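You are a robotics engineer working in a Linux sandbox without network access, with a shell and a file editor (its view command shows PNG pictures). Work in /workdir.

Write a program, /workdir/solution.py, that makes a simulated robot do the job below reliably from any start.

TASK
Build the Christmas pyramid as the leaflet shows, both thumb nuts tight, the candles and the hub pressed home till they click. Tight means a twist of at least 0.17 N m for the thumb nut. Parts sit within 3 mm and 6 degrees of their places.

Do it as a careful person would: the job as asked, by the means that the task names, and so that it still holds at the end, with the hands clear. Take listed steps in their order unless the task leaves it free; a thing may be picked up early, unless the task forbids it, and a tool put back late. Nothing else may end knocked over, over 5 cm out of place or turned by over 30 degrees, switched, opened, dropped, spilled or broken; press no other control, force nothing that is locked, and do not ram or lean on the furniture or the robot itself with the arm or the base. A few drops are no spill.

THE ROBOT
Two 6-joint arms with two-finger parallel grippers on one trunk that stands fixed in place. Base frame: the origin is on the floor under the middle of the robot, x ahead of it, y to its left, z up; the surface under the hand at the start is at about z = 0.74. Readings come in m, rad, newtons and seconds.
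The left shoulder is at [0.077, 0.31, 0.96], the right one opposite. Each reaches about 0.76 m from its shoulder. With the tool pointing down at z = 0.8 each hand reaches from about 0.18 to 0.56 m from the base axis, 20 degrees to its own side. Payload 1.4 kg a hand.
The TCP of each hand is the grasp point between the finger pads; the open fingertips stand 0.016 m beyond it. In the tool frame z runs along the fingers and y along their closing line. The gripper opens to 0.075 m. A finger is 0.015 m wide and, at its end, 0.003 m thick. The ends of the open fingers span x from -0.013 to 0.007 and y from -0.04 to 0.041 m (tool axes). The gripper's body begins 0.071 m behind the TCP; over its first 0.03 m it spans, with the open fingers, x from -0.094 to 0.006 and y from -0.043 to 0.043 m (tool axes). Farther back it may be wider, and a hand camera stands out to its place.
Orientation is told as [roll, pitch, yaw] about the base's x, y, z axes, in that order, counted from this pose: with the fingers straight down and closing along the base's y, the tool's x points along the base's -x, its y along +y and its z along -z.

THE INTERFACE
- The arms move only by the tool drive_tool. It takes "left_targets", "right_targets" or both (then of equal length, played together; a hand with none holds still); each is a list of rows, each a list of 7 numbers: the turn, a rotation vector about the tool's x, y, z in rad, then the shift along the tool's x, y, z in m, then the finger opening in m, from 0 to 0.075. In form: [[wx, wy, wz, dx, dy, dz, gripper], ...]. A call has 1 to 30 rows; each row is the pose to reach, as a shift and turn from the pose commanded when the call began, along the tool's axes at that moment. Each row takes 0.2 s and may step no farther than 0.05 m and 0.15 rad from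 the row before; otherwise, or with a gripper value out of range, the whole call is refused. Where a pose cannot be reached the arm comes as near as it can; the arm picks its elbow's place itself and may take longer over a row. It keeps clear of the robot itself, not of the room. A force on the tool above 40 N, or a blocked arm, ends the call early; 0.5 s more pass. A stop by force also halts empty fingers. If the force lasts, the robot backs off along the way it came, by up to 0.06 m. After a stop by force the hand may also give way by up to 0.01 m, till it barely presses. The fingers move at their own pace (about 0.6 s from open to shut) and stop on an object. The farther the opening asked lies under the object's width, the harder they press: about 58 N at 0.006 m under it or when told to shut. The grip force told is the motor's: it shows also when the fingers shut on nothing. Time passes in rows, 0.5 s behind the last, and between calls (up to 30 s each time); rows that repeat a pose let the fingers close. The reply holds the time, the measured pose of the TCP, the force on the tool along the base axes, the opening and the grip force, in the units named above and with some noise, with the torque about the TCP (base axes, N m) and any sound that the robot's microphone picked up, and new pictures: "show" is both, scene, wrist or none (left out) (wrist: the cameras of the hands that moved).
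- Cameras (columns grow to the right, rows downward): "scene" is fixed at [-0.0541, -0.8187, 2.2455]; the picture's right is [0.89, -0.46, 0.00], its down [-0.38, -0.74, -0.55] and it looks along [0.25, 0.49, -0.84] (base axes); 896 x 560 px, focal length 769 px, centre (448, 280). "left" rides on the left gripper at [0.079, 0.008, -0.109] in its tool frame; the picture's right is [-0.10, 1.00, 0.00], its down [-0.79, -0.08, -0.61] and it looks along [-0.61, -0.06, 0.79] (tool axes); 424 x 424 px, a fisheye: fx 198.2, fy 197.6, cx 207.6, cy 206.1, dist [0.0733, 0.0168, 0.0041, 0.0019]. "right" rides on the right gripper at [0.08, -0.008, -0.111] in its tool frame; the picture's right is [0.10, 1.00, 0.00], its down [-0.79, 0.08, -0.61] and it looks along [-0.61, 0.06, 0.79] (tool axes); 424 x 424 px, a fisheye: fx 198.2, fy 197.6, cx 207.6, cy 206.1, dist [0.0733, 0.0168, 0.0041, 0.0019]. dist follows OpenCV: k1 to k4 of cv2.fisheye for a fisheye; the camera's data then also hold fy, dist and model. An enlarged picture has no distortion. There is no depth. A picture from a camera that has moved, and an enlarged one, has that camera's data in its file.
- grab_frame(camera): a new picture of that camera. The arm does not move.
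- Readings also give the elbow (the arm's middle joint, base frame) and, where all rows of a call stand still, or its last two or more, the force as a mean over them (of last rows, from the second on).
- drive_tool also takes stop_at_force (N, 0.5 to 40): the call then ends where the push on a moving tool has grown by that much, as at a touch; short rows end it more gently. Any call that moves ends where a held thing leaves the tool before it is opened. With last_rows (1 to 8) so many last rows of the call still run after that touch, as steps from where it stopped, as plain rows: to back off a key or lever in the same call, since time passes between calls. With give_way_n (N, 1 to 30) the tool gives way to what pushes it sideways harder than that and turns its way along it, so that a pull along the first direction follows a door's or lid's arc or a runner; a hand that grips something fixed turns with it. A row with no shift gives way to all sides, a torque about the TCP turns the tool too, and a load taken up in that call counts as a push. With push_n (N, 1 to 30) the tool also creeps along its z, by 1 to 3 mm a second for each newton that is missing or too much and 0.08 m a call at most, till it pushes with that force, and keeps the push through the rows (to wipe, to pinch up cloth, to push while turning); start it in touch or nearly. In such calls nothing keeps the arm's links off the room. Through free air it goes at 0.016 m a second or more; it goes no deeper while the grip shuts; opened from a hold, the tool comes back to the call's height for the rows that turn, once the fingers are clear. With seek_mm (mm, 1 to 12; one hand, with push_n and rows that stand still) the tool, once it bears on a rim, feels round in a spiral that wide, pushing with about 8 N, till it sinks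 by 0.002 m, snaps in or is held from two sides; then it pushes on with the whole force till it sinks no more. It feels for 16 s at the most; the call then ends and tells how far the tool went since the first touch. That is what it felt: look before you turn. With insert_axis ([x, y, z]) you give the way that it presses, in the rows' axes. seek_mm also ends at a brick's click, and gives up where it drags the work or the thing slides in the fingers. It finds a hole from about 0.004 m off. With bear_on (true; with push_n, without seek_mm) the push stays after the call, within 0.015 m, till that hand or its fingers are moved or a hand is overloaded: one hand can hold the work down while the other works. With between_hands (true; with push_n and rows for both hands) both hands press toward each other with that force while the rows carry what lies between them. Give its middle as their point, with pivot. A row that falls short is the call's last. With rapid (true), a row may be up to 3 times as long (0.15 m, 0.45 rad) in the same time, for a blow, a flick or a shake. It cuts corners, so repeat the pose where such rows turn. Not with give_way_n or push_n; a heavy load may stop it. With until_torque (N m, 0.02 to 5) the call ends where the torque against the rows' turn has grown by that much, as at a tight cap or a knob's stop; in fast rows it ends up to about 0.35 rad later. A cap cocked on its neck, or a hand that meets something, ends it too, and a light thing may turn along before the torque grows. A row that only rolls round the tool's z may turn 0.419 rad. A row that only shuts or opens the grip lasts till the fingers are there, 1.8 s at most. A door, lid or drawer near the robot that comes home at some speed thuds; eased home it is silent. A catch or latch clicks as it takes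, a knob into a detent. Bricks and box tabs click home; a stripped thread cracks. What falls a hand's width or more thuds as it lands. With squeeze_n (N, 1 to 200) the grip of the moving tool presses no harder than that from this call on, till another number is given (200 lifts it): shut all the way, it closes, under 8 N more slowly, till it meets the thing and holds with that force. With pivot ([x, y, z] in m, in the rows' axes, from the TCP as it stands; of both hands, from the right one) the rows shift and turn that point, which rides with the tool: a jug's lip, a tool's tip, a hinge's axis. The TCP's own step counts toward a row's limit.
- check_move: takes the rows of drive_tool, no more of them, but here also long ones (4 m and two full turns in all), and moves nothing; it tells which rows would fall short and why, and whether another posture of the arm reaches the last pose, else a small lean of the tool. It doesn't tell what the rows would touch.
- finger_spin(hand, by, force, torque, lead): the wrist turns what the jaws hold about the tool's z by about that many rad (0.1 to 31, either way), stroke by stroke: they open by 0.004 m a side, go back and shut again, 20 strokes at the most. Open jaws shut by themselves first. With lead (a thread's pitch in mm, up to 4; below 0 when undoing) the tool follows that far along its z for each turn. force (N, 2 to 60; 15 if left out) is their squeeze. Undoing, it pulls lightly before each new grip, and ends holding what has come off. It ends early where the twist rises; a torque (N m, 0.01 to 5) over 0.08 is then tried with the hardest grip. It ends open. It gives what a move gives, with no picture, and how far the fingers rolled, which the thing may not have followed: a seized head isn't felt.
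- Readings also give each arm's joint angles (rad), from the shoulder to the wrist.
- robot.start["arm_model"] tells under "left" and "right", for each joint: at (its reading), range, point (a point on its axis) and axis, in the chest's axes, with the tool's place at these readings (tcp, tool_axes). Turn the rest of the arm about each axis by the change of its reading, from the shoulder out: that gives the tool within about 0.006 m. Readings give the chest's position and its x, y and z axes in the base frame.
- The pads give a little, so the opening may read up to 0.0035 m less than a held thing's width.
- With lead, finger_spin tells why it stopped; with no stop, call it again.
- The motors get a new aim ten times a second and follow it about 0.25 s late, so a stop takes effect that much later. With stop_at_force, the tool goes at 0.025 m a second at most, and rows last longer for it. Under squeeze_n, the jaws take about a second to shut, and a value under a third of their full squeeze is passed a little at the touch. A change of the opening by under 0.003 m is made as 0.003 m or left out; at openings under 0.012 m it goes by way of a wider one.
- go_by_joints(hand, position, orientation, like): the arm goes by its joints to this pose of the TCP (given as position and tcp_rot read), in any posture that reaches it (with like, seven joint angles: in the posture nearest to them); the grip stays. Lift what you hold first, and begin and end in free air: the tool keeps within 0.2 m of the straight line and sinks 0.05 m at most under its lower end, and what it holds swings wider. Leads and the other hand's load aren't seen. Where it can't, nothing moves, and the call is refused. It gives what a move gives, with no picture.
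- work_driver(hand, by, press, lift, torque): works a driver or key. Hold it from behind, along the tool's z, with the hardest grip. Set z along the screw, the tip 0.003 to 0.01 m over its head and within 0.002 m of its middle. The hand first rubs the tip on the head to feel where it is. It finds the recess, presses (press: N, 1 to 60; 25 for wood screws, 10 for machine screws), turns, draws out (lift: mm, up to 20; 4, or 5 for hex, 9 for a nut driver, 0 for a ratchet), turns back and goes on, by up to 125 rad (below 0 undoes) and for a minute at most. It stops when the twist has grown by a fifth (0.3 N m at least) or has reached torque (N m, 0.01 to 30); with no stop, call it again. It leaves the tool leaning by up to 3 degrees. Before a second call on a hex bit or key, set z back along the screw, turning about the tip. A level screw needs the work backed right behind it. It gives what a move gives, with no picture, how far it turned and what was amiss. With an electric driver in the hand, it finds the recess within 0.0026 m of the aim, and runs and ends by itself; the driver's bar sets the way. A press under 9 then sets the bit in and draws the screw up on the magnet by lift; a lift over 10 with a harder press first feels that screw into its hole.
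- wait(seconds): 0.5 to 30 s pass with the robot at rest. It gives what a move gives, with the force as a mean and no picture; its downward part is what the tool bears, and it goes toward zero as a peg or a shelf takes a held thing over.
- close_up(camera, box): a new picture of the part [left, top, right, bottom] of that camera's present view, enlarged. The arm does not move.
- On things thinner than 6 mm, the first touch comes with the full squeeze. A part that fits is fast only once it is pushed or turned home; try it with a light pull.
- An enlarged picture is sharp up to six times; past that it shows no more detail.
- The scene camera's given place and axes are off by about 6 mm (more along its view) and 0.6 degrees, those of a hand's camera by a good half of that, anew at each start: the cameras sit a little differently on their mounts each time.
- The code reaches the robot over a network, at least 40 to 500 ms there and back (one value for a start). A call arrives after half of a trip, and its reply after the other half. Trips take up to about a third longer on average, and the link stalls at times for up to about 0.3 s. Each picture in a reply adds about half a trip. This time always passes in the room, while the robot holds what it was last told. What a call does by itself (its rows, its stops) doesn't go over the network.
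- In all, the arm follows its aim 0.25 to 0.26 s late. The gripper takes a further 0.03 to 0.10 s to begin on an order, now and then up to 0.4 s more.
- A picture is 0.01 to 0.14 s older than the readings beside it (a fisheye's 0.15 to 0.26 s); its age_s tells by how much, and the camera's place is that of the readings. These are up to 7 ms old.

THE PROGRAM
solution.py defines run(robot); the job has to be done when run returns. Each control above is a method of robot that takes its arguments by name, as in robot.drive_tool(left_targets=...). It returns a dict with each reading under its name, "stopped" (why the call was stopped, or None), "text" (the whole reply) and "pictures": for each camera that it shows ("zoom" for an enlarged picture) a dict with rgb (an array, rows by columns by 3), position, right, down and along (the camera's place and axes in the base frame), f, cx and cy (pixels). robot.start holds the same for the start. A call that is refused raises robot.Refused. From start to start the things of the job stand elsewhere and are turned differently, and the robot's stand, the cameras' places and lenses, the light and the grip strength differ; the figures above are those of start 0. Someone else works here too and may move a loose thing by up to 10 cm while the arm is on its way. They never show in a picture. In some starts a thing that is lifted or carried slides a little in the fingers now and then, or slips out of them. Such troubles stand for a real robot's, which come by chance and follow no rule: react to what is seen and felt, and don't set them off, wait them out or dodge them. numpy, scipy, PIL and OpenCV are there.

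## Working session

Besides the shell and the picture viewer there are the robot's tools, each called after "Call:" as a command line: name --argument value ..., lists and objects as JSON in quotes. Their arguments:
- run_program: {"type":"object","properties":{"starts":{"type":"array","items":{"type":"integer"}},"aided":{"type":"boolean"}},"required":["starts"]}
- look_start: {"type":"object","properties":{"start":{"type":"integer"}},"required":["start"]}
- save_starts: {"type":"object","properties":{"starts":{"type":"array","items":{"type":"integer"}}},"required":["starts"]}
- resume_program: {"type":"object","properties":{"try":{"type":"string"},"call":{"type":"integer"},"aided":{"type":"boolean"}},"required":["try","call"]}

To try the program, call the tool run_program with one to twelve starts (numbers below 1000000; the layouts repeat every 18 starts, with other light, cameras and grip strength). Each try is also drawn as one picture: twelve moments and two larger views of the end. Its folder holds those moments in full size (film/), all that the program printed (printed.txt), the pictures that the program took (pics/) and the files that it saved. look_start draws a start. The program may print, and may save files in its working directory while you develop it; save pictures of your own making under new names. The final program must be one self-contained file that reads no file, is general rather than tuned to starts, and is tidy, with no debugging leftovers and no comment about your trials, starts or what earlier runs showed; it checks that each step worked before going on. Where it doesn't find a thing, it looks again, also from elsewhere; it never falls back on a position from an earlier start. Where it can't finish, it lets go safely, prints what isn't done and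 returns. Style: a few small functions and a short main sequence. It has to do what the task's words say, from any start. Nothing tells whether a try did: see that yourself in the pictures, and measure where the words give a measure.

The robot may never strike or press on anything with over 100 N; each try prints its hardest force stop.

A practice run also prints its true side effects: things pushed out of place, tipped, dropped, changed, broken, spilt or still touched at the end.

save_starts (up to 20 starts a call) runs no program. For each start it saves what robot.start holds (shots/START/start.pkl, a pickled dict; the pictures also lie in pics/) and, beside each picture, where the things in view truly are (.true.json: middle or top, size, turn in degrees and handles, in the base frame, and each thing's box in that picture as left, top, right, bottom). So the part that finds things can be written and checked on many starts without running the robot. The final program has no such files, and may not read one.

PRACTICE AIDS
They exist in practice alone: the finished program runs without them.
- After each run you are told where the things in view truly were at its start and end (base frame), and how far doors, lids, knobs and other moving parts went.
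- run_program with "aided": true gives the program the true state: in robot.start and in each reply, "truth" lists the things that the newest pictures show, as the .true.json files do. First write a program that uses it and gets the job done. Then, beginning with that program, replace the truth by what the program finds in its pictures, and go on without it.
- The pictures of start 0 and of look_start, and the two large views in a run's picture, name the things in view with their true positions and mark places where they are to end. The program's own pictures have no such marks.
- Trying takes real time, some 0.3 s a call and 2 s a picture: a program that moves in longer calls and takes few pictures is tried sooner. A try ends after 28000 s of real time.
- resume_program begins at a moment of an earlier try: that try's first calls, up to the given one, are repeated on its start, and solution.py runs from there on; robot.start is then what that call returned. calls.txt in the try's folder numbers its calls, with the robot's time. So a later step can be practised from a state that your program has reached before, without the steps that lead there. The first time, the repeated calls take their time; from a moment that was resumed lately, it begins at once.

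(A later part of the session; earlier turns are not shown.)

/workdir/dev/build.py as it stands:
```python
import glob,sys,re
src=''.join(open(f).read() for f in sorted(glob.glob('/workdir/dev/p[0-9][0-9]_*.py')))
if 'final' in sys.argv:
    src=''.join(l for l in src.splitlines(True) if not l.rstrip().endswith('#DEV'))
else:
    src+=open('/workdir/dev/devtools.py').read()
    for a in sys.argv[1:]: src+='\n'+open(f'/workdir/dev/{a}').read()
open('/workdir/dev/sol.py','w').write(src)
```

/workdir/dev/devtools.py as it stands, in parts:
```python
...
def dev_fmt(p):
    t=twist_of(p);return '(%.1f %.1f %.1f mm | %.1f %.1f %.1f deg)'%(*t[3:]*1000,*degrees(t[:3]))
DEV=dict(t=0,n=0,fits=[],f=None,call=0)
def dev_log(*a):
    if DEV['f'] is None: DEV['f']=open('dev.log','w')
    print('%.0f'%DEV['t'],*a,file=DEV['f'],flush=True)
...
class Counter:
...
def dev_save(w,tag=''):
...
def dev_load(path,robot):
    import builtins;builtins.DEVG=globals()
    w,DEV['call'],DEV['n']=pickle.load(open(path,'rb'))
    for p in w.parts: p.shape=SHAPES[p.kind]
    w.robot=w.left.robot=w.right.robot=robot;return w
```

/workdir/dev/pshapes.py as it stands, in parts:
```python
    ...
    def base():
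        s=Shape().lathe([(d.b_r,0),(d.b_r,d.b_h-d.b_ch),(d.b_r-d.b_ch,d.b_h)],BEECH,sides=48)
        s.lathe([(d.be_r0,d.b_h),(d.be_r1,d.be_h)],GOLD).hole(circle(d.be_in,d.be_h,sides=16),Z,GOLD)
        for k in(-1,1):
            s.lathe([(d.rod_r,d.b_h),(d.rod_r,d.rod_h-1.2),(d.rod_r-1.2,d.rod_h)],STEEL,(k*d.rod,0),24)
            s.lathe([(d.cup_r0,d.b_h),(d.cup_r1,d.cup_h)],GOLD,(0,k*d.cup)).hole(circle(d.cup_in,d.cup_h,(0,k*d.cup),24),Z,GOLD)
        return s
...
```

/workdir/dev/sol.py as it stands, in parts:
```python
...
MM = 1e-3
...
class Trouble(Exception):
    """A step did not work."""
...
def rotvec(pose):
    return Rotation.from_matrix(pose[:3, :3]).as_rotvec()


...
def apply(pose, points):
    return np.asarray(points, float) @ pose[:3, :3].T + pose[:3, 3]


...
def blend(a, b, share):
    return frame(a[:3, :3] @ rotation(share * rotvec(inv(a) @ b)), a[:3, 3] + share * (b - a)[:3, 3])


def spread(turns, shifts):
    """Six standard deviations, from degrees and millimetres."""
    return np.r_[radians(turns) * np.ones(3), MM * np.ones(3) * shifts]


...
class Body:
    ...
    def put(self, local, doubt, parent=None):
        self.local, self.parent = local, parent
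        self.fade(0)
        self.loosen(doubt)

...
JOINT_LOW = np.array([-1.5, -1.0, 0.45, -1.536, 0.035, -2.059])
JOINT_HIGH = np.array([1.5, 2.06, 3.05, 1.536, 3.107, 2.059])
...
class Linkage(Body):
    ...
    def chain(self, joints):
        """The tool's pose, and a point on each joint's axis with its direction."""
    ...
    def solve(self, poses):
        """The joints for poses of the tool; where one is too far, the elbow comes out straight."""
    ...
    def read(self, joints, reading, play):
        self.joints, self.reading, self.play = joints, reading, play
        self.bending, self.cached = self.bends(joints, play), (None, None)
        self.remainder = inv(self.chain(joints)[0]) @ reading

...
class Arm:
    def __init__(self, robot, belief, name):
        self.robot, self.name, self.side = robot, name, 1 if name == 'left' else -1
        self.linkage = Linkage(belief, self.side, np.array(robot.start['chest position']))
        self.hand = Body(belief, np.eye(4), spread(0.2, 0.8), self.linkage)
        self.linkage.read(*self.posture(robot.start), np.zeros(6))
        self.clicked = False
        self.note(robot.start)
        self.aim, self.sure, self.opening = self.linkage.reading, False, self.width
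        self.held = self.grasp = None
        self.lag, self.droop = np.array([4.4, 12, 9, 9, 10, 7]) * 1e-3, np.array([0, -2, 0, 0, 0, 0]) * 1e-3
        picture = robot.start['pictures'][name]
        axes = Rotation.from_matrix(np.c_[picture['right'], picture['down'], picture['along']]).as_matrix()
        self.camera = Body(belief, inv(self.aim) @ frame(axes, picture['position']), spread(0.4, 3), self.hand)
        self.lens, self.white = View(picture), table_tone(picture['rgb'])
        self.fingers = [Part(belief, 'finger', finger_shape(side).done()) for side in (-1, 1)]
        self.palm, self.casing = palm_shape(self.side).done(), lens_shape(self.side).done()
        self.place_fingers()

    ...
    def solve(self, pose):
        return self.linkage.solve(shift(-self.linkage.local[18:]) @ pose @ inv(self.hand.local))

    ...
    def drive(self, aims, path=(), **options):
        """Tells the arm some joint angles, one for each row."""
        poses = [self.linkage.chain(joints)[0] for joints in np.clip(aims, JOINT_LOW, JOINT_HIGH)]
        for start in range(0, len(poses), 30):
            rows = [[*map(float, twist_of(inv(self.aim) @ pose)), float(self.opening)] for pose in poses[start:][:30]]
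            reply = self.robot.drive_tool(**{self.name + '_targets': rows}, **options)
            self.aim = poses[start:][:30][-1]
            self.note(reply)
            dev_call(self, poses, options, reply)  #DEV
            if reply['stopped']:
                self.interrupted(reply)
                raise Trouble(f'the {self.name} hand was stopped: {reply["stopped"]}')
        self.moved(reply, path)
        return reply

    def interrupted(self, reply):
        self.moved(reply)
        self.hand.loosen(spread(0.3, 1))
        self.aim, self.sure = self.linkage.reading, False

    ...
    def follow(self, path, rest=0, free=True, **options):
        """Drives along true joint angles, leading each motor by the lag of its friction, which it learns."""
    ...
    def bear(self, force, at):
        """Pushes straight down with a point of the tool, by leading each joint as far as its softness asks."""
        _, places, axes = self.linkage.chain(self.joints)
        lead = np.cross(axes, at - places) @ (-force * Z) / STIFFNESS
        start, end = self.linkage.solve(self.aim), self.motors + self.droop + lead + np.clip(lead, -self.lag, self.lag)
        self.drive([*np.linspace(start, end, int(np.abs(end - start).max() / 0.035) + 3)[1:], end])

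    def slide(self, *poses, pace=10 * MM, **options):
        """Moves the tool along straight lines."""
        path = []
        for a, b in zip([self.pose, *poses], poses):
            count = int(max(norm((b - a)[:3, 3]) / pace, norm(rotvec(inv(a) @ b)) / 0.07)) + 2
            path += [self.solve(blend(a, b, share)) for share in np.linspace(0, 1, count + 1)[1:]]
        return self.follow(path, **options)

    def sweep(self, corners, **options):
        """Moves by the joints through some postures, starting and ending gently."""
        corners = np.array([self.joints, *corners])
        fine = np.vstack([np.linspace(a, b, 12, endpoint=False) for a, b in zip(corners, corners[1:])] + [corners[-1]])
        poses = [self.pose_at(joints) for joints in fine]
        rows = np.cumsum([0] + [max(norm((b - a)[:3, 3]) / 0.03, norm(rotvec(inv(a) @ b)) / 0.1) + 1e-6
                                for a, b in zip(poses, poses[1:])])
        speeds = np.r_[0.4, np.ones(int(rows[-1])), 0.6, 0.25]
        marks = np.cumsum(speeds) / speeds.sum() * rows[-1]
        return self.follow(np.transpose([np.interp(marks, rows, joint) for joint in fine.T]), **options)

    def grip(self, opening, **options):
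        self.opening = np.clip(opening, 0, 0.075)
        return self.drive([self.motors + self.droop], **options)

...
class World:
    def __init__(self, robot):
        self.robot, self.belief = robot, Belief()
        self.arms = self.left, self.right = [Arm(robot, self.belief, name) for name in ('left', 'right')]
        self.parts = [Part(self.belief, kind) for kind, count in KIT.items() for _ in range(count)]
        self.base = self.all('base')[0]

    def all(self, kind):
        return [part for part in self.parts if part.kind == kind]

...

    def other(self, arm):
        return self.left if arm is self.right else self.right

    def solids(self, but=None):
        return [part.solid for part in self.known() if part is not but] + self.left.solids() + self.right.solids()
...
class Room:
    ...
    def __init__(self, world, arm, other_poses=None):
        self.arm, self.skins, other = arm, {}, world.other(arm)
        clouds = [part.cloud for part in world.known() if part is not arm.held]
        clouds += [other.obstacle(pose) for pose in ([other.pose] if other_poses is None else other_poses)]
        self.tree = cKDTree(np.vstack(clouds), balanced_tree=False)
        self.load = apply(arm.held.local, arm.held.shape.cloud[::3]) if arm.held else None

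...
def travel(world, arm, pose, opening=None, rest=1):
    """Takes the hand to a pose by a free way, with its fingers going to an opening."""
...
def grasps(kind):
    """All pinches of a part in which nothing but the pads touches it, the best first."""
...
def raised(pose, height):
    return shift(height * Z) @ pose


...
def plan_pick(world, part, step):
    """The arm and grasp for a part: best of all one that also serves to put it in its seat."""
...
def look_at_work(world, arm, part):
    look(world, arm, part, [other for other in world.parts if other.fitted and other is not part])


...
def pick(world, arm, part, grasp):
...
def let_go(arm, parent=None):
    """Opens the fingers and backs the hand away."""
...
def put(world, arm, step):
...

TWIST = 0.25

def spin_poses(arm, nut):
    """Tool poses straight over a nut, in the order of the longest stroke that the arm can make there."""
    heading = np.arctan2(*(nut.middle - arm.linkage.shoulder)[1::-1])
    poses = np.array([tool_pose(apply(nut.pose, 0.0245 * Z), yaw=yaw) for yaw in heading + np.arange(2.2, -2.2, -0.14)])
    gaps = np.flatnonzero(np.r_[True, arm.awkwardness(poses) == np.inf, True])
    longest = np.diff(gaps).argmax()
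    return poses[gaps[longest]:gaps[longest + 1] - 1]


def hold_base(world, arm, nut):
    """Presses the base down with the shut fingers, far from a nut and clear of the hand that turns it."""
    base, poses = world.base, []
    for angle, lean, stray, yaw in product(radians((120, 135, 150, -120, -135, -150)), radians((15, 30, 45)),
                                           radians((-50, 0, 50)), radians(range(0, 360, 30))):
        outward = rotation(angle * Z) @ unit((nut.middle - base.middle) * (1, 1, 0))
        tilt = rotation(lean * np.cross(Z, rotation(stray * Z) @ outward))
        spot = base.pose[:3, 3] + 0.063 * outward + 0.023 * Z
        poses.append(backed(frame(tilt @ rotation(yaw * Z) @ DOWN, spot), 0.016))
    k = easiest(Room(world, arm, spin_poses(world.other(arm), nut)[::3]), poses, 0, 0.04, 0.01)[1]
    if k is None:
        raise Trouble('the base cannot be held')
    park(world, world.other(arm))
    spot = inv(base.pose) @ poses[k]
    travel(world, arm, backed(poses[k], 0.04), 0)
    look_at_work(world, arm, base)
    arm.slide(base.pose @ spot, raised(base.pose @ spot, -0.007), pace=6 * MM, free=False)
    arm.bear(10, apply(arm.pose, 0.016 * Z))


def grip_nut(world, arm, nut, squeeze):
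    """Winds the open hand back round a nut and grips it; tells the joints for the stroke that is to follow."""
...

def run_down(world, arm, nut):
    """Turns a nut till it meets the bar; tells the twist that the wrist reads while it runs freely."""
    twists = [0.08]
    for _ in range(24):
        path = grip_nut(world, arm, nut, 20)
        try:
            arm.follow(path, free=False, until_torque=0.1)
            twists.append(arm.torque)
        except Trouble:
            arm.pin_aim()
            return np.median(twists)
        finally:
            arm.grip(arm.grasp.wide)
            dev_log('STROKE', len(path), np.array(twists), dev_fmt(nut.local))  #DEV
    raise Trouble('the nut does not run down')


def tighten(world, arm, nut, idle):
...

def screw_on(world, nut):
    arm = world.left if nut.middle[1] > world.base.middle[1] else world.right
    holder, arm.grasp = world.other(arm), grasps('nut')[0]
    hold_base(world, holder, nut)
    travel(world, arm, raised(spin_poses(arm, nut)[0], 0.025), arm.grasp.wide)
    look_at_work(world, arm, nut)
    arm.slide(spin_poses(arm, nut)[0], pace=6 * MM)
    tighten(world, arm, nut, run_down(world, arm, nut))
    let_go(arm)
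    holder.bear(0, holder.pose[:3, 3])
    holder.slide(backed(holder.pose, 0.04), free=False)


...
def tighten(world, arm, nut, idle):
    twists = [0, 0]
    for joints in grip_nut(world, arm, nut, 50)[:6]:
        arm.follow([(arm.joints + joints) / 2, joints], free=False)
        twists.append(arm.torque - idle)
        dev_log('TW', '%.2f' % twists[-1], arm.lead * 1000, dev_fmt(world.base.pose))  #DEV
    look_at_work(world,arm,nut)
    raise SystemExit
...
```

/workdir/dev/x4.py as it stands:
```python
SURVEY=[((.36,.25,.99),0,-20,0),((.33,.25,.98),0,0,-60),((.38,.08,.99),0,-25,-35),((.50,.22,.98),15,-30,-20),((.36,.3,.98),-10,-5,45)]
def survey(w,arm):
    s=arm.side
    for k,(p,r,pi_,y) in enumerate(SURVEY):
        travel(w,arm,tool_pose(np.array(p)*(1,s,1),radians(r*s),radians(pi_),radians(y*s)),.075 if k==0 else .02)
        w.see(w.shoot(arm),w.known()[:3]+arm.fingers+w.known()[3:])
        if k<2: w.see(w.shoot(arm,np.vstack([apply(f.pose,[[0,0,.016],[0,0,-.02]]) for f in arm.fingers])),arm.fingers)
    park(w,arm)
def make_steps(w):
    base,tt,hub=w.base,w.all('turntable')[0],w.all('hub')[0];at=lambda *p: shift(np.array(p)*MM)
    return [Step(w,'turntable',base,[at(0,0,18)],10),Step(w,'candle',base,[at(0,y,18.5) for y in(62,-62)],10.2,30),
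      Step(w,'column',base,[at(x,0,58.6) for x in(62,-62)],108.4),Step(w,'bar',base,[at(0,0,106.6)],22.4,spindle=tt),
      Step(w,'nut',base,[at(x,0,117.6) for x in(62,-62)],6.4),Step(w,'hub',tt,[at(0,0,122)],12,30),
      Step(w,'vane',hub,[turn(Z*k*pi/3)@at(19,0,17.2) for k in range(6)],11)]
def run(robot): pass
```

```bash
cd /workdir/runs/020_start3; grep -v "miss\|see v" dev.log | cut -c1-250 | head -60
```

```text
532   drive r 1  at [400.1 -51.7 873.5] aim-at [1.11 0.45 2.02] F [0.2, 0.7, -0.5] w 34.7 0.0 OTHER [257.2 414.  990.9] [0.8, 0.0, -0.7] 
534   drive r 6  at [399.3 -51.9 905.9] aim-at [ 2.44  0.35 11.19] F [-0.3, -1.0, -2.1] w 34.7 0.0 OTHER [257.2 414.  990.9] [0.0, -0.1, -0.3] 
534 travel right 0 [4. 4.]
539   drive r 18  at [ 259.4 -421.8  989.5] aim-at [-3.76 -1.32  0.51] F [4.4, -0.7, 0.9] w 34.7 0.0 OTHER [257.2 414.  990.9] [-0.5, 0.3, 0.3] 
539 travel left 0 [4. 4.]
544   drive l 19  at [373.1  88.7 790.7] aim-at [-2.52 -0.35 -2.8 ] F [0.4, 0.5, 2.4] w 0.4 0.2 OTHER [ 259.1 -421.8  989.4] [3.1, -1.4, 1.8] 
547   drive l 11  at [406.2  73.  764.1] aim-at [-3.2   0.94 -7.15] F [-2.4, 0.8, 2.6] w 0.4 0.0 OTHER [ 258.9 -421.7  989.3] [2.3, -1.5, 1.2] 
549   drive l 7  at [403.6  75.  761.6] aim-at [-52.86  35.68 -47.75] F [-1.4, 0.5, 11.2] w 0.1 0.1 OTHER [ 259.1 -421.8  989.3] [2.6, -0.4, 1.7] 
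549 travel right 0 [4. 4.]
556   drive r 35  at [415.1 -97.  909.7] aim-at [-11.34  56.57 -12.39] F [-4.6, -4.5, -1.2] w 38.7 0.1 OTHER [403.8  74.9 761.6] [-1.3, 0.6, 11.9] 
558   drive r 35  at [402.6 -44.6 899.6] aim-at [ 1.16  4.17 -2.29] F [-3.4, -3.8, -2.1] w 38.7 0.0 OTHER [403.9  74.9 761.6] [-1.9, -0.1, 11.7] 
560   drive r 6  at [401.4 -45.9 876. ] aim-at [-0.56 -0.78 -7.03] F [0.7, -0.8, 1.6] w 38.7 0.1 OTHER [404.   74.9 761.6] [-0.3, 1.1, 11.8] 
561   drive r 1  at [401.5 -45.7 873.7] aim-at [ 0.94  0.29 -3.57] F [3.5, 2.6, 0.9] w 38.7 0.1 OTHER [404.   74.9 761.6] [-0.1, 0.5, 11.2] 
563   drive r 2  at [401.8 -44.6 874. ] aim-at [0.66 0.38 6.45] F [-0.3, -0.5, -0.7] w 38.7 0.0 OTHER [404.   74.9 761.6] [-0.1, 0.5, 12.3] 
564   drive r 1 {'squeeze_n': 20} at [402.2 -44.6 875.5] aim-at [0.45 0.27 0.03] F [2.3, 1.0, -0.1] w 23.8 16.4 OTHER [404.   74.9 761.6] [-1.0, 0.4, 12.1] 
566   drive r 29 {'until_torque': 0.1} at [403.4 -44.  875.3] aim-at [-5.34 -2.85  3.92] F [3.8, 3.9, 1.2] w 23.7 16.8 OTHER [409.3  70.8 766.6] [1.0, -0.5, 0.1] stopped in row 3 (right hand): the torque grew by the amount asked; the commanded pose i
567   drive r 1 {'pin': 1} at [403.5 -44.3 875.1] aim-at [-0.1  0.3  0.2] F [-0.3, 0.2, 0.4] w 23.7 17.2 OTHER [407.8  71.5 765.5] [-0.3, -0.3, -0.4] 
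568   drive r 1  at [403.6 -44.5 875.2] aim-at [0.73 0.46 1.43] F [-1.1, -1.6, -0.4] w 38.7 0.1 OTHER [407.8  71.5 765.5] [0.8, 0.5, -0.3] 
568 STROKE 29 [0.08] (61.9 0.1 111.3 mm | 0.1 0.1 -17.6 deg)
569   drive r 2  at [403.7 -46.6 875.6] aim-at [ 1.15 -0.07  4.19] F [-0.7, 0.8, 0.2] w 38.7 0.0 OTHER [407.8  71.5 765.4] [0.3, -0.7, -0.6] 
570   drive r 2  at [404.7 -45.  875.2] aim-at [-0.4   0.3   4.37] F [1.2, 1.9, -2.7] w 38.7 0.0 OTHER [407.7  71.6 765.4] [-0.9, -0.5, -0.1] 
572   drive r 1 {'squeeze_n': 50} at [404.7 -45.4 874.8] aim-at [0.83 0.65 1.9 ] F [-1.5, -1.0, 0.5] w 23.8 46.4 OTHER [407.7  71.6 765.4] [0.3, 0.5, -0.1] 
573   drive r 2  at [402.4 -42.9 874.8] aim-at [-1.3   0.1  -4.18] F [-6.3, -6.1, -0.9] w 23.8 46.1 OTHER [407.7  71.6 765.3] [-0.6, 0.0, 0.3] 
573 TW 0.03 [ 2.09 13.4  -5.3   4.49 -0.9   7.93] (419.4 5.7 740.3 mm | -0.0 0.2 -107.3 deg)
574   drive r 2  at [402.5 -44.3 874.5] aim-at [-0.2   0.35 -3.87] F [-3.0, -4.3, -0.2] w 23.8 45.5 OTHER [407.6  71.6 765.3] [0.9, 1.0, -0.5] 
574 TW -0.02 [  0.31  17.59 -13.51   7.56  -1.99  14.88] (419.4 5.7 740.3 mm | -0.0 0.2 -107.3 deg)
575   drive r 2  at [404.  -44.4 874.7] aim-at [-0.13 -1.29 -4.01] F [-0.5, -1.6, 0.8] w 23.8 46.3 OTHER [407.6  71.7 765.3] [0.4, -0.1, -0.7] 
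575 TW 0.09 [-2.55 13.79 -6.7   4.18 -1.2  14.69] (419.4 5.7 740.3 mm | -0.0 0.2 -107.3 deg)
576   drive r 2  at [404.3 -45.9 874.5] aim-at [ 1.94 -2.69 -3.6 ] F [-9.0, -6.5, -0.1] w 23.8 46.1 OTHER [407.6  71.7 765.3] [-1.1, -0.1, -0.1] 
576 TW -0.01 [-6.61 11.83 -4.43 -0.25  3.3   9.21] (419.4 5.7 740.3 mm | -0.0 0.2 -107.3 deg)
577   drive r 2  at [405.2 -47.6 874.6] aim-at [ 2.46 -2.63 -3.31] F [-7.9, -7.4, 0.1] w 23.8 46.6 OTHER [407.6  71.7 765.3] [-0.8, 0.3, -1.3] 
577 TW 0.08 [-5.73 14.9  -9.99  2.73  8.14 14.35] (419.4 5.7 740.3 mm | -0.0 0.2 -107.3 deg)
578   drive r 2  at [404.3 -47.9 874.6] aim-at [ 3.07 -2.1  -3.51] F [-5.4, -4.9, 0.1] w 23.8 46.1 OTHER [407.5  71.7 765.2] [-0.9, -0.9, -1.0] 
578 TW 0.02 [ -7.59  17.25 -14.21   3.74   3.48  10.99] (419.4 5.7 740.3 mm | -0.0 0.2 -107.3 deg)
```

```bash
cd /workdir/dev
python3 - <<'E'
s=open('p06_arm.py').read()
s=s.replace("""                self.interrupted(reply)
                raise""","""                self.interrupted(reply)
                self.twin.interrupted(reply)
                raise""")
s=s.replace("self.held = self.grasp = None","self.held = self.grasp = self.twin = None")
open('p06_arm.py','w').write(s)
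s=open('p07_world.py').read()
s=s.replace("""        self.parts = [Part""","""        self.left.twin, self.right.twin = self.right, self.left
        self.parts = [Part""")
s=s.replace("""    def other(self, arm):
        return self.left if arm is self.right else self.right

""","")
s=s.replace("world.other(arm)","arm.twin")
open('p07_world.py','w').write(s)
s=open('p10_work.py').read()
s=s.replace("world.other(arm)","arm.twin")
open('p10_work.py','w').write(s)
s=open('devtools.py').read()
s=s.replace("w.robot=w.left.robot=w.right.robot=robot;return w","w.robot=w.left.robot=w.right.robot=robot;w.left.twin,w.right.twin=w.right,w.left;w.left.clicked=w.right.clicked=False;return w")
open('devtools.py','w').write(s)
E
cat > x6.py <<'E'
exec(open('/workdir/dev/x4.py').read().split('def run')[0])
def run(robot):
    DEV['both']=1
    w=dev_load('/workdir/runs/016_start3/w0258.pkl',Counter(robot));arm=w.right;nut=[p for p in w.all('nut') if p.fitted][0]
    let_go(arm)
    holder, arm.grasp = arm.twin, grasps('nut')[0]
    hold_base(w, holder, nut)
    travel(w, arm, raised(spin_poses(arm, nut)[0], 0.025), arm.grasp.wide)
    look_at_work(w, arm, nut)
    arm.slide(spin_poses(arm, nut)[0], pace=6 * MM)
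    dev_save(w)
    for squeeze,n in((8,14),(15,10),(50,24)):
        for joints in grip_nut(w, arm, nut, squeeze)[:n]:
            arm.follow([(arm.joints + joints) / 2, joints], free=False)
            dev_log('TW',squeeze, '%.2f' % arm.torque, arm.lead * 1000)
        arm.grip(arm.grasp.wide)
        look_at_work(w,arm,nut);dev_log('BASE',dev_fmt(w.base.pose),dev_fmt(nut.local))
E
python3 build.py x6.py && cp sol.py ../solution.py
```

```text
(no output)
```

Call:
resume_program --try "016_start3" --call 258

```text
start 3: the program crashed; ended at 564 s after 15 calls; force stops 0; side effects: pyramid base is still touched; pyramid nut0 is still touched; picture: runs/021_start3/film.png
truly, at the start (base frame, m): pyramid base middle [0.418, 0.012, 0.802], turned -91.0 degrees; turntable middle [0.535, 0.305, 0.813], turned -90.0 degrees; column middle [0.497, 0.2, 0.789], turned -90.0 degrees; column middle [0.563, 0.2, 0.789], turned -90.0 degrees; cross bar middle [0.331, 0.363, 0.761], turned -76.0 degrees; vane middle [0.338, -0.137, 0.762], turned -112.0 degrees; vane middle [0.334, -0.273, 0.762], turned -96.0 degrees; vane middle [0.412, -0.178, 0.762], turned -96.0 degrees; vane middle [0.402, -0.28, 0.762], turned -96.0 degrees; vane middle [0.48, -0.185, 0.762], turned -96.0 degrees; vane middle [0.47, -0.287, 0.762], turned -96.0 degrees; thumb nut middle [0.541, -0.148, 0.768], turned -141.0 degrees; battery candle middle [0.425, 0.3, 0.776], turned -90.0 degrees; thumb nut middle [0.586, -0.209, 0.768], turned -104.0 degrees; battery candle middle [0.425, 0.22, 0.776], turned -90.0 degrees; vane hub middle [0.573, -0.314, 0.781], turned -110.0 degrees
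truly, at the end (base frame, m): pyramid base middle [0.42, 0.006, 0.802], turned -108.0 degrees; turntable middle [0.42, 0.007, 0.825], turned -136.0 degrees; column middle [0.401, -0.053, 0.799], turned -115.0 degrees; column middle [0.438, 0.065, 0.799], turned -115.0 degrees; cross bar middle [0.419, 0.006, 0.847], turned -108.0 degrees; vane middle [0.338, -0.137, 0.762], turned -112.0 degrees; vane middle [0.334, -0.273, 0.762], turned -96.0 degrees; vane middle [0.412, -0.178, 0.762], turned -96.0 degrees; vane middle [0.402, -0.28, 0.762], turned -96.0 degrees; vane middle [0.48, -0.185, 0.762], turned -96.0 degrees; vane middle [0.47, -0.287, 0.762], turned -96.0 degrees; thumb nut middle [0.401, -0.053, 0.864], turned -121.0 degrees; battery candle middle [0.479, -0.012, 0.791], turned -33.0 degrees; thumb nut middle [0.586, -0.209, 0.768], turned -104.0 degrees; battery candle middle [0.361, 0.025, 0.791], turned 126.0 degrees; vane hub middle [0.573, -0.314, 0.781], turned -110.0 degrees
Traceback (most recent call last):
  File "solution.py", line 1396, in run
    for joints in grip_nut(w, arm, nut, squeeze)[:n]:
                  ~~~~~~~~^^^^^^^^^^^^^^^^^^^^^^
  File "solution.py", line 1256, in grip_nut
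    raise Trouble('the nut is not in the fingers')
<run_path>.Trouble: the nut is not in the fingers
```

```bash
cd /workdir/runs/021_start3; grep  "TW\|BASE\|heard\|squeeze\|SAVED" dev.log | cut -c1-200 | head -70; tail -4 dev.log | cut -c1-250
```

```text
560 SAVED call 269 
564   drive r 1 {'squeeze_n': 8} at [400.7 -46.  875.2] aim-at [1.09 0.3  1.05] F [1.2, 0.3, -0.8] w 28.6 0.0 OTHER [405.1  75.3 761.8] [-0.2, -0.3, 11.6] 
561 see v092 base 0.82/26 s1.9 d1.1/0.1 | turn 0.80/205 s2.2 d0.3/0.2 | bar 0.81/98 s4.5 d0.5/0.5 | colu 0.78/64 s1.7 d0.1/0.1 | colu 0.72/52 s3.3 d0.5/0.1 | cand 0.80/15 s2.7 d0.2/0.3 | nut 0.83/136 s2.1 d0.5/0.1
563   drive r 2  at [400.8 -46.  874.7] aim-at [ 0.5  -1.17 -6.32] F [0.2, 0.4, 2.2] w 38.7 0.0 OTHER [405.1  75.3 761.8] [-0.3, -1.2, 12.0] 
563      miss [-1.  1.  0. -5.  1.  1.] [ 0.7  1.   1.  -1.   1.   0.1] [-1.   -0.52  0.17]
564   drive r 1 {'squeeze_n': 8} at [400.7 -46.  875.2] aim-at [1.09 0.3  1.05] F [1.2, 0.3, -0.8] w 28.6 0.0 OTHER [405.1  75.3 761.8] [-0.2, -0.3, 11.6] 
```

```bash
cd /workdir/dev; cat > x6.py <<'E'
exec(open('/workdir/dev/x4.py').read().split('def run')[0])
def run(robot):
    DEV['both']=1
    w=dev_load('/workdir/runs/021_start3/w0269.pkl',Counter(robot));arm=w.right;nut=[p for p in w.all('nut') if p.fitted][0]
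    for squeeze,n in((10,14),(20,8),(50,24)):
        poses = spin_poses(arm, nut)
        now = np.argmax([np.trace(inv(pose) @ arm.pose) for pose in poses])
        arm.follow(arm.solve(poses[now::-1]));look_at_work(w, arm, nut)
        poses = spin_poses(arm, nut);arm.slide(poses[0], free=False)
        arm.grip(0, squeeze_n=squeeze);arm.grip(0)
        for joints in arm.solve(raised(poses[1:], -1.5 * MM))[:n]:
            arm.follow([(arm.joints + joints) / 2, joints], free=False)
            dev_log('TW',squeeze, '%.2f' % arm.torque, arm.lead * 1000)
        arm.grip(arm.grasp.wide)
        look_at_work(w,arm,nut);dev_log('BASE',dev_fmt(w.base.pose),dev_fmt(nut.local))
E
python3 build.py x6.py && cp sol.py ../solution.py
```

```text
(no output)
```

Call:
resume_program --try "021_start3" --call 269

```text
start 3: the program crashed; ended at 583 s after 22 calls; force stops 0; side effects: pyramid base is still touched; picture: runs/022_start3/film.png
truly, at the start (base frame, m): pyramid base middle [0.418, 0.012, 0.802], turned -91.0 degrees; turntable middle [0.535, 0.305, 0.813], turned -90.0 degrees; column middle [0.497, 0.2, 0.789], turned -90.0 degrees; column middle [0.563, 0.2, 0.789], turned -90.0 degrees; cross bar middle [0.331, 0.363, 0.761], turned -76.0 degrees; vane middle [0.338, -0.137, 0.762], turned -112.0 degrees; vane middle [0.334, -0.273, 0.762], turned -96.0 degrees; vane middle [0.412, -0.178, 0.762], turned -96.0 degrees; vane middle [0.402, -0.28, 0.762], turned -96.0 degrees; vane middle [0.48, -0.185, 0.762], turned -96.0 degrees; vane middle [0.47, -0.287, 0.762], turned -96.0 degrees; thumb nut middle [0.541, -0.148, 0.768], turned -141.0 degrees; battery candle middle [0.425, 0.3, 0.776], turned -90.0 degrees; thumb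 nut middle [0.586, -0.209, 0.768], turned -104.0 degrees; battery candle middle [0.425, 0.22, 0.776], turned -90.0 degrees; vane hub middle [0.573, -0.314, 0.781], turned -110.0 degrees
truly, at the end (base frame, m): pyramid base middle [0.419, 0.006, 0.802], turned -108.0 degrees; turntable middle [0.419, 0.006, 0.825], turned -137.0 degrees; column middle [0.4, -0.053, 0.799], turned -116.0 degrees; column middle [0.438, 0.064, 0.799], turned -115.0 degrees; cross bar middle [0.419, 0.005, 0.847], turned -108.0 degrees; vane middle [0.338, -0.137, 0.762], turned -112.0 degrees; vane middle [0.334, -0.273, 0.762], turned -96.0 degrees; vane middle [0.412, -0.178, 0.762], turned -96.0 degrees; vane middle [0.402, -0.28, 0.762], turned -96.0 degrees; vane middle [0.48, -0.185, 0.762], turned -96.0 degrees; vane middle [0.47, -0.287, 0.762], turned -96.0 degrees; thumb nut middle [0.4, -0.053, 0.864], turned -138.0 degrees; battery candle middle [0.478, -0.013, 0.791], turned -34.0 degrees; thumb nut middle [0.586, -0.209, 0.768], turned -104.0 degrees; battery candle middle [0.36, 0.025, 0.791], turned 125.0 degrees; vane hub middle [0.573, -0.314, 0.781], turned -110.0 degrees
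Traceback (most recent call last):
  File "solution.py", line 1391, in run
    arm.follow(arm.solve(poses[now::-1]));look_at_work(w, arm, nut)
    ~~~~~~~~~~^^^^^^^^^^^^^^^^^^^^^^^^^^^
  File "solution.py", line 793, in follow
    reply = self.drive([*aims, *aims[-1:].repeat(rest, 0)], motors[:-2], **options)
  File "solution.py", line 758, in drive
    reply = self.robot.drive_tool(**{self.name + '_targets': rows}, **options)
  File "solution.py", line 1360, in g
    r=f(**a);DEV['call']+=1
Refused: row 2 steps farther than a row can; nothing moved
```

```bash
cd /workdir/runs/022_start3; grep  "TW\|BASE\|heard\|squeeze\|SAVED" dev.log | cut -c1-200 | head -70; tail -4 dev.log | cut -c1-250
```

```text
564   drive r 1 {'squeeze_n': 10} at [401.6 -46.7 874. ] aim-at [0.09 0.91 0.95] F [-5.9, -4.8, -1.8] w 26.8 0.4 OTHER [405.2  75.1 761.8] [0.0, -0.8, 11.5] 
566 TW 10 0.13 [  2.25  18.61 -14.42   3.56   9.08  22.04]
568 TW 10 0.19 [ 1.9   9.98 -2.26 -7.14  6.99 22.48]
569 TW 10 0.15 [ -3.03  12.71  -7.26 -14.72  -7.11  20.09]
570 TW 10 0.19 [-4.89 12.17 -6.63 -2.94 -3.81 21.8 ]
571 TW 10 0.15 [ -5.19  15.42 -13.16   3.97  10.37  18.49]
572 TW 10 0.16 [ -3.95  16.03 -15.26   3.36  10.71  18.75]
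574 TW 10 0.18 [-6.62 11.79 -9.73 -4.25  2.86 20.1 ]
575 TW 10 0.11 [-5.2   9.85 -5.81 -7.65 -8.54 16.51]
576 TW 10 0.06 [ -5.61  12.68 -11.36 -11.49  -8.26   8.59]
577 TW 10 0.18 [-8.09 11.77 -9.72 -1.68 -5.51 21.62]
578 TW 10 0.17 [ -8.3   16.64 -18.69  -1.22   3.18  23.4 ]
579 TW 10 0.15 [ -6.9   14.09 -16.01   2.63   8.42  20.81]
580 TW 10 0.08 [ -8.05  11.11 -11.32  -8.43   9.36  13.65]
581 TW 10 0.21 [ -9.85  13.8  -14.13  -8.94   8.22  20.36]
582 BASE (419.3 5.9 740.3 mm | -0.0 0.2 -107.6 deg) (61.9 0.1 111.3 mm | -0.1 0.0 -17.9 deg)
581 TW 10 0.21 [ -9.85  13.8  -14.13  -8.94   8.22  20.36]
582   drive r 1  at [403.  -50.2 874.3] aim-at [ 1.92 -1.37  0.92] F [7.3, 4.1, 0.4] w 38.9 0.1 OTHER [405.4  75.2 761.7] [-0.1, -1.0, 11.3] 
582 see v093 base 0.84/105 s2.6 d2.3/0.5 | turn 0.79/86 s0.9 d0.1/0.1 | bar 0.79/47 s3.6 d0.7/0.4 | colu 0.70/68 s1.7 d0.2/0.1 | cand 0.84/69 s0.9 d0.1/0.3 | cand 0.85/72 s1.6 d0.1/2.3 | nut 0.69/129 s1.7 d0.3/0.2
582 BASE (419.3 5.9 740.3 mm | -0.0 0.2 -107.6 deg) (61.9 0.1 111.3 mm | -0.1 0.0 -17.9 deg)
```

```bash
cd /workdir/dev; python3 - <<'E'
s=open('p06_arm.py').read()
s=s.replace("""        poses = [self.linkage.chain(joints)[0] for joints in np.clip(aims, JOINT_LOW, JOINT_HIGH)]
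        for start""","""        poses = []
        for joints in np.clip(aims, JOINT_LOW, JOINT_HIGH):
            last, pose = (poses or [self.aim])[-1], self.linkage.chain(joints)[0]
            count = int(stride(last, pose, 0.048, 0.147)) + 1
            poses += [blend(last, pose, (k + 1) / count) for k in range(count)]
        for start""")
s=s.replace("count = int(max(norm((b - a)[:3, 3]) / pace, norm(rotvec(inv(a) @ b)) / 0.07)) + 2","count = int(stride(a, b, pace, 0.07)) + 2")
s=s.replace("""np.cumsum([0] + [max(norm((b - a)[:3, 3]) / 0.03, norm(rotvec(inv(a) @ b)) / 0.1) + 1e-6
                                for a, b in zip(poses, poses[1:])])""","np.cumsum([0] + [stride(a, b, 0.03, 0.1) + 1e-6 for a, b in zip(poses, poses[1:])])")
open('p06_arm.py','w').write(s)
s=open('p01_maths.py').read()
s=s.replace("def spread(",'''def stride(a, b, length, angle):
    """How many steps of a given length and angle lie between two poses."""
    return max(norm((b - a)[:3, 3]) / length, norm(rotvec(inv(a) @ b)) / angle)


def spread(''')
open('p01_maths.py','w').write(s)
s=open('p10_work.py').read()
s=s.replace("np.arange(2.2, -2.2, -0.14)","np.arange(2.2, -2.2, -0.13)")
open('p10_work.py','w').write(s)
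E
sed -i 's/((10,14),(20,8),(50,24))/((20,8),(30,8),(58,24))/' x6.py; python3 build.py x6.py && cp sol.py ../solution.py
```

```text
(no output)
```

Call:
resume_program --try "021_start3" --call 269

```text
start 3: the program crashed; ended at 628 s after 61 calls; force stops 0; side effects: none; picture: runs/023_start3/film.png
truly, at the start (base frame, m): pyramid base middle [0.418, 0.012, 0.802], turned -91.0 degrees; turntable middle [0.535, 0.305, 0.813], turned -90.0 degrees; column middle [0.497, 0.2, 0.789], turned -90.0 degrees; column middle [0.563, 0.2, 0.789], turned -90.0 degrees; cross bar middle [0.331, 0.363, 0.761], turned -76.0 degrees; vane middle [0.338, -0.137, 0.762], turned -112.0 degrees; vane middle [0.334, -0.273, 0.762], turned -96.0 degrees; vane middle [0.412, -0.178, 0.762], turned -96.0 degrees; vane middle [0.402, -0.28, 0.762], turned -96.0 degrees; vane middle [0.48, -0.185, 0.762], turned -96.0 degrees; vane middle [0.47, -0.287, 0.762], turned -96.0 degrees; thumb nut middle [0.541, -0.148, 0.768], turned -141.0 degrees; battery candle middle [0.425, 0.3, 0.776], turned -90.0 degrees; thumb nut middle [0.586, -0.209, 0.768], turned -104.0 degrees; battery candle middle [0.425, 0.22, 0.776], turned -90.0 degrees; vane hub middle [0.573, -0.314, 0.781], turned -110.0 degrees
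truly, at the end (base frame, m): pyramid base middle [0.406, -0.109, 0.802], turned 92.0 degrees; turntable middle [0.406, -0.109, 0.825], turned 63.0 degrees; column middle [0.404, -0.047, 0.799], turned 84.0 degrees; column middle [0.408, -0.171, 0.799], turned 85.0 degrees; cross bar middle [0.405, -0.109, 0.847], turned 92.0 degrees; vane middle [0.31, -0.209, 0.762], turned -105.0 degrees; vane middle [0.323, -0.346, 0.762], turned -89.0 degrees; vane middle [0.388, -0.242, 0.762], turned -88.0 degrees; vane middle [0.391, -0.344, 0.762], turned -88.0 degrees; vane middle [0.456, -0.24, 0.762], turned -89.0 degrees; vane middle [0.458, -0.342, 0.762], turned -88.0 degrees; thumb nut middle [0.403, -0.047, 0.864], turned 35.0 degrees; battery candle middle [0.344, -0.112, 0.791], turned 167.0 degrees; thumb nut middle [0.564, -0.25, 0.768], turned -97.0 degrees; battery candle middle [0.467, -0.107, 0.791], turned -34.0 degrees; vane hub middle [0.565, -0.355, 0.781], turned -102.0 degrees
Traceback (most recent call last):
  File "solution.py", line 1406, in run
    look_at_work(w,arm,nut);dev_log('BASE',dev_fmt(w.base.pose),dev_fmt(nut.local))
    ~~~~~~~~~~~~^^^^^^^^^^^
  File "solution.py", line 1110, in look_at_work
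    look(world, arm, part, [other for other in world.parts if other.fitted and other is not part])
    ~~~~^^^^^^^^^^^^^^^^^^^^^^^^^^^^^^^^^^^^^^^^^^^^^^^^^^^^^^^^^^^^^^^^^^^^^^^^^^^^^^^^^^^^^^^^^^
  File "solution.py", line 1106, in look
    raise Trouble(f'the {part.kind} is not seen where it should be')
<run_path>.Trouble: the nut is not seen where it should be
```

```bash
cd /workdir/runs/023_start3; grep  "TW\|BASE\|heard\|squeeze\|SAVED" dev.log | cut -c1-200 | head -70; tail -4 dev.log | cut -c1-250
```

```text
564   drive r 1 {'squeeze_n': 20} at [403.3 -46.7 875.4] aim-at [-0.52  0.07  0.05] F [-2.6, -1.2, -0.1] w 23.8 17.0 OTHER [405.2  75.  761.8] [0.0, -0.7, 11.6] 
567 TW 20 0.12 [  2.92  20.81 -17.26   9.55  -6.07  25.53]
568 TW 20 0.25 [ 4.39 13.97 -6.96 -1.23 -1.17 24.84]
569 TW 20 0.17 [ 1.66 14.87 -9.12 -0.58  1.67 32.11]
570 TW 20 0.22 [ -6.89  15.69 -11.25  -2.37   0.04  31.37]
571 TW 20 0.23 [-7.87 14.29 -9.43 -4.74  3.11 28.23]
572 TW 20 0.21 [ -7.83  17.81 -16.16  -2.     0.89  22.28]
573 TW 20 0.07 [-6.67 13.   -8.24 -4.13 -0.05 15.43]
574 TW 20 0.32 [-10.65  13.18  -9.82  -5.86   8.4   29.96]
576 BASE (419.1 5.7 740.3 mm | -0.0 0.2 -107.7 deg) (61.9 0.1 111.4 mm | 0.2 -0.0 -17.7 deg)
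582   drive r 1 {'squeeze_n': 30} at [401.3 -46.8 873.8] aim-at [0.12 0.42 1.92] F [-2.1, -1.6, 0.0] w 23.8 25.5 OTHER [405.4  75.2 761.7] [-0.8, -0.4, 11.5] 
584 TW 30 0.24 [ -0.04  19.62 -21.86   4.12   2.22  28.03]
585 TW 30 0.18 [ -5.11  13.46 -12.42  -4.3    5.55  23.94]
586 TW 30 0.11 [ -8.72  11.23  -8.58 -14.18   9.75  21.55]
588 TW 30 0.18 [-10.3   19.52 -22.04 -12.84  14.88  27.95]
589 TW 30 0.42 [-12.43  12.07 -12.92 -10.73  15.92  32.86]
590 TW 30 0.33 [-13.67  19.99 -25.75 -15.94  15.79  40.59]
591 TW 30 0.30 [-15.8   17.32 -21.24  -1.28  17.91  30.47]
592 TW 30 0.22 [-12.27  20.21 -26.73   1.72  17.79  17.  ]
594 BASE (416.1 5.5 740.4 mm | -0.0 0.2 -111.9 deg) (61.9 0.1 111.4 mm | 0.2 -0.0 -17.7 deg)
599   drive r 1 {'squeeze_n': 58} at [395.6 -46.9 874.7] aim-at [ 0.69 -0.29  1.7 ] F [1.4, 2.0, -0.1] w 23.6 59.3 OTHER [405.5  75.2 761.6] [0.8, 0.3, 10.6] 
601 TW 58 0.38 [ -3.25  23.71 -23.68   1.46   6.5   36.93]
602 TW 58 0.40 [-12.21  19.31 -16.01  -8.27  18.    43.52]
604 TW 58 0.45 [-14.03  19.61 -18.3  -23.8   19.16  45.62]
605 TW 58 0.44 [-15.11  14.14 -10.65 -24.66  25.22  42.49]
606 TW 58 0.39 [-18.61  16.29 -13.62 -22.17  27.02  39.49]
607 TW 58 0.35 [-18.18  17.46 -15.94 -15.08  30.1   42.4 ]
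608 TW 58 0.41 [-20.01  17.86 -16.45  -2.68  30.98  40.09]
609 TW 58 0.09 [ -8.04  13.85 -10.32  -5.81  29.19  19.57]
610 TW 58 0.15 [ -4.64   9.    -3.98 -16.35  24.33  11.91]
611 TW 58 0.14 [-5.64 12.2  -8.9   3.32 24.26  9.91]
612 TW 58 0.12 [-8.   11.2  -7.75  1.57 24.87 10.07]
613 TW 58 0.13 [ -7.67  16.76 -18.47   8.61  23.46  14.9 ]
614 TW 58 0.27 [ -9.67  16.66 -15.88  17.35  21.62  25.86]
616 TW 58 0.22 [ -9.12  15.63 -13.46  27.75  20.96  23.39]
617 TW 58 0.25 [-7.14 11.9  -4.28 31.42 19.55 26.38]
618 TW 58 0.26 [-8.15 -1.21 14.88 33.16 14.09 26.42]
619 TW 58 0.28 [-10.45 -11.05   7.36  43.    12.69  30.2 ]
620 TW 58 0.32 [ -8.32 -12.52   9.19  40.91   7.24  25.89]
621 TW 58 0.31 [ -7.68 -13.65  14.71  40.34  -4.52  29.11]
622 TW 58 0.19 [-7.09 -7.8   8.24 44.57 -3.88 21.79]
623 TW 58 0.25 [ -7.61 -12.98  18.65  37.2   -5.68  23.76]
624 TW 58 0.23 [ -8.46 -10.76  14.22  37.76  -4.55  16.93]
626 TW 58 0.25 [-8.13 -9.35 10.89 39.03 -7.78 25.72]
627 TW 58 0.26 [ -5.52 -14.2   14.81  31.01  -8.    22.2 ]
627      miss [-0.  2.  7. 22.  0. 16.] [-1. -1.  1.  1. -1.  1.] [5.46 3.15 2.06]
627 TW 58 0.26 [ -5.52 -14.2   14.81  31.01  -8.    22.2 ]
628   drive r 1  at [399.7 -48.1 876.5] aim-at [1.1 0.2 1.3] F [2.5, 2.8, 0.1] w 38.5 0.0 OTHER [393.6  85.  747.7] [-0.3, 0.4, 8.8] 
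628 see v097 base 0.06/30 s1.2 d1.5/0.1 | turn 0.02/202 s0.8 d1.0/0.1 | bar 0.05/92 s0.3 d0.3/0.0 | colu 0.17/63 s1.2 d1.0/0.2 | colu 0.00/44 s0.0 d0.0/0.0 | cand 0.07/38 s5.6 d6.7/0.6 | nut 0.28/117 s1.8 d1.9/0.3
```

```bash
cd /workdir/dev
python3 - <<'E'
s=open('p10_work.py').read()
a=s.index("def run_down(");b=s.index("def screw_on(")
s=s[:a]+'''def tighten(world, arm, nut):
    """Runs a nut down with a grip so light that it slips at the seat, then turns it tight with a firm one."""
    twists, seated = [], False
    for _ in range(24):
        path = grip_nut(world, arm, nut, 50 if seated else 20)
        for piece in np.array_split(path, len(path) if seated else 2):
            arm.follow(piece, free=False)
            twists.append(arm.torque)
            idle = np.clip(np.median(twists[:8]), 0.05, 0.12)
            dev_log('TW', seated, '%.2f' % (twists[-1] - idle), arm.lead * 1000)  #DEV
            if seated and min(twists[-2:]) - idle > TWIST:
                return
        seated = max(twists[-2:]) - idle > 0.08
        arm.grip(arm.grasp.wide)
    raise Trouble('the nut does not get tight')


'''+s[b:]
s=s.replace("tighten(world, arm, nut, run_down(world, arm, nut))","tighten(world, arm, nut)")
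s=s.replace("arm.bear(10, apply(arm.pose, 0.016 * Z))","arm.bear(20, apply(arm.pose, 0.016 * Z))").replace("0.063 * outward + 0.023 * Z","0.06 * outward + 0.023 * Z").replace("raised(base.pose @ spot, -0.007)","raised(base.pose @ spot, -0.008)")
s=s.replace("TWIST = 0.25","TWIST = 0.24")
open('p10_work.py','w').write(s)
E
cat > x7.py <<'E'
exec(open('/workdir/dev/x4.py').read().split('def run')[0])
def do(w,step,part):
    arm,grasp=plan_pick(w,part,step);pick(w,arm,part,grasp);put(w,arm,step)
def run(robot):
    DEV['both']=1
    w=dev_load('/workdir/runs/016_start3/w0258.pkl',Counter(robot));arm=w.right;nut=[p for p in w.all('nut') if p.fitted][0]
    w.base.fitted=True
    S={s.kind:s for s in make_steps(w)}
    let_go(arm);screw_on(w,nut);dev_save(w,'nut1')
    nut=[p for p in w.all('nut') if not p.fitted][0]
    do(w,S['nut'],nut);dev_save(w,'nut2 on');screw_on(w,nut);dev_save(w,'nut2')
    do(w,S['hub'],w.all('hub')[0]);dev_save(w,'hub')
    for v in w.all('vane'): do(w,S['vane'],v);dev_save(w,'vane')
E
python3 build.py x7.py && cp sol.py ../solution.py
```

```text
(no output)
```

Call:
resume_program --try "016_start3" --call 258

```text
start 3: the program crashed; ended at 551 s after 7 calls; force stops 0; side effects: pyramid base is still touched; picture: runs/024_start3/film.png
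truly, at the start (base frame, m): pyramid base middle [0.418, 0.012, 0.802], turned -91.0 degrees; turntable middle [0.535, 0.305, 0.813], turned -90.0 degrees; column middle [0.497, 0.2, 0.789], turned -90.0 degrees; column middle [0.563, 0.2, 0.789], turned -90.0 degrees; cross bar middle [0.331, 0.363, 0.761], turned -76.0 degrees; vane middle [0.338, -0.137, 0.762], turned -112.0 degrees; vane middle [0.334, -0.273, 0.762], turned -96.0 degrees; vane middle [0.412, -0.178, 0.762], turned -96.0 degrees; vane middle [0.402, -0.28, 0.762], turned -96.0 degrees; vane middle [0.48, -0.185, 0.762], turned -96.0 degrees; vane middle [0.47, -0.287, 0.762], turned -96.0 degrees; thumb nut middle [0.541, -0.148, 0.768], turned -141.0 degrees; battery candle middle [0.425, 0.3, 0.776], turned -90.0 degrees; thumb nut middle [0.586, -0.209, 0.768], turned -104.0 degrees; battery candle middle [0.425, 0.22, 0.776], turned -90.0 degrees; vane hub middle [0.573, -0.314, 0.781], turned -110.0 degrees
truly, at the end (base frame, m): pyramid base middle [0.42, 0.006, 0.802], turned -108.0 degrees; turntable middle [0.42, 0.007, 0.825], turned -136.0 degrees; column middle [0.401, -0.053, 0.799], turned -115.0 degrees; column middle [0.438, 0.065, 0.799], turned -115.0 degrees; cross bar middle [0.419, 0.006, 0.847], turned -108.0 degrees; vane middle [0.338, -0.137, 0.762], turned -112.0 degrees; vane middle [0.334, -0.273, 0.762], turned -96.0 degrees; vane middle [0.412, -0.178, 0.762], turned -96.0 degrees; vane middle [0.402, -0.28, 0.762], turned -96.0 degrees; vane middle [0.48, -0.185, 0.762], turned -96.0 degrees; vane middle [0.47, -0.287, 0.762], turned -96.0 degrees; thumb nut middle [0.401, -0.053, 0.864], turned -121.0 degrees; battery candle middle [0.479, -0.012,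 0.791], turned -33.0 degrees; thumb nut middle [0.586, -0.209, 0.768], turned -104.0 degrees; battery candle middle [0.361, 0.025, 0.791], turned 126.0 degrees; vane hub middle [0.573, -0.314, 0.781], turned -110.0 degrees
Traceback (most recent call last):
  File "solution.py", line 1389, in run
    let_go(arm);screw_on(w,nut);dev_save(w,'nut1')
                ~~~~~~~~^^^^^^^
  File "solution.py", line 1288, in screw_on
    hold_base(world, holder, nut)
    ~~~~~~~~~^^^^^^^^^^^^^^^^^^^^
  File "solution.py", line 1251, in hold_base
    arm.bear(20, apply(arm.pose, 0.016 * Z))
    ~~~~~~~~^^^^^^^^^^^^^^^^^^^^^^^^^^^^^^^^
  File "solution.py", line 816, in bear
    self.drive([*np.linspace(start, end, int(np.abs(end - start).max() / 0.035) + 3)[1:], end])
    ~~~~~~~~~~^^^^^^^^^^^^^^^^^^^^^^^^^^^^^^^^^^^^^^^^^^^^^^^^^^^^^^^^^^^^^^^^^^^^^^^^^^^^^^^^^
  File "solution.py", line 774, in drive
    raise Trouble(f'the {self.name} hand was stopped: {reply["stopped"]}')
<run_path>.Trouble: the left hand was stopped: stopped in row 11 (left hand): the arm was blocked (hand on something outside); the commanded pose is now the measured one
```

```bash
cd /workdir/runs/024_start3; grep -v "miss\|drive\|see v" dev.log | cut -c1-160 | head -90; tail -4 dev.log | cut -c1-250
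```

```text
534 travel right 0 [4. 4.]
539 travel left 0 [4. 4.]
544 see v090 turn 0.76/141 s1.4 d0.9/0.4 | bar 0.75/51 s3.9 d0.9/0.5 | colu 0.82/75 s1.3 d0.1/0.2 | colu 0.75/21 s4.5 d1.9/0.6 | cand 0.71/20 s2.9 d0.7/0.4 | cand 0.79/64 s1.6 d0.3/0.8 | nut 0.77/61 s0.7 d0.5/0.2 | MOVED | base 0.59/86 s1.0 d1.7/0.2
547   drive l 11  at [406.6  70.2 764.1] aim-at [-3.84  1.85 -8.04] F [-2.4, 0.8, 2.7] w 0.4 0.0 OTHER [ 258.9 -421.7  989.3] [2.3, -1.5, 1.2] 
547      miss [ 1.  9.  3. 18. -4. -3.] [-1.   1.  -0.5 -1.  -1.   1. ] [ 5.68 -2.82  6.84]
551   drive l 11  at [411.8  67.3 766.9] aim-at [-115.56   77.56  -81.99] F [0.3, -0.6, -0.5] w 0.4 0.1 OTHER [ 259.1 -421.6  989.1] [0.4, 0.5, -1.2] stopped in row 11 (left hand): the arm was blocked (hand on something outside); the commanded pose i
```

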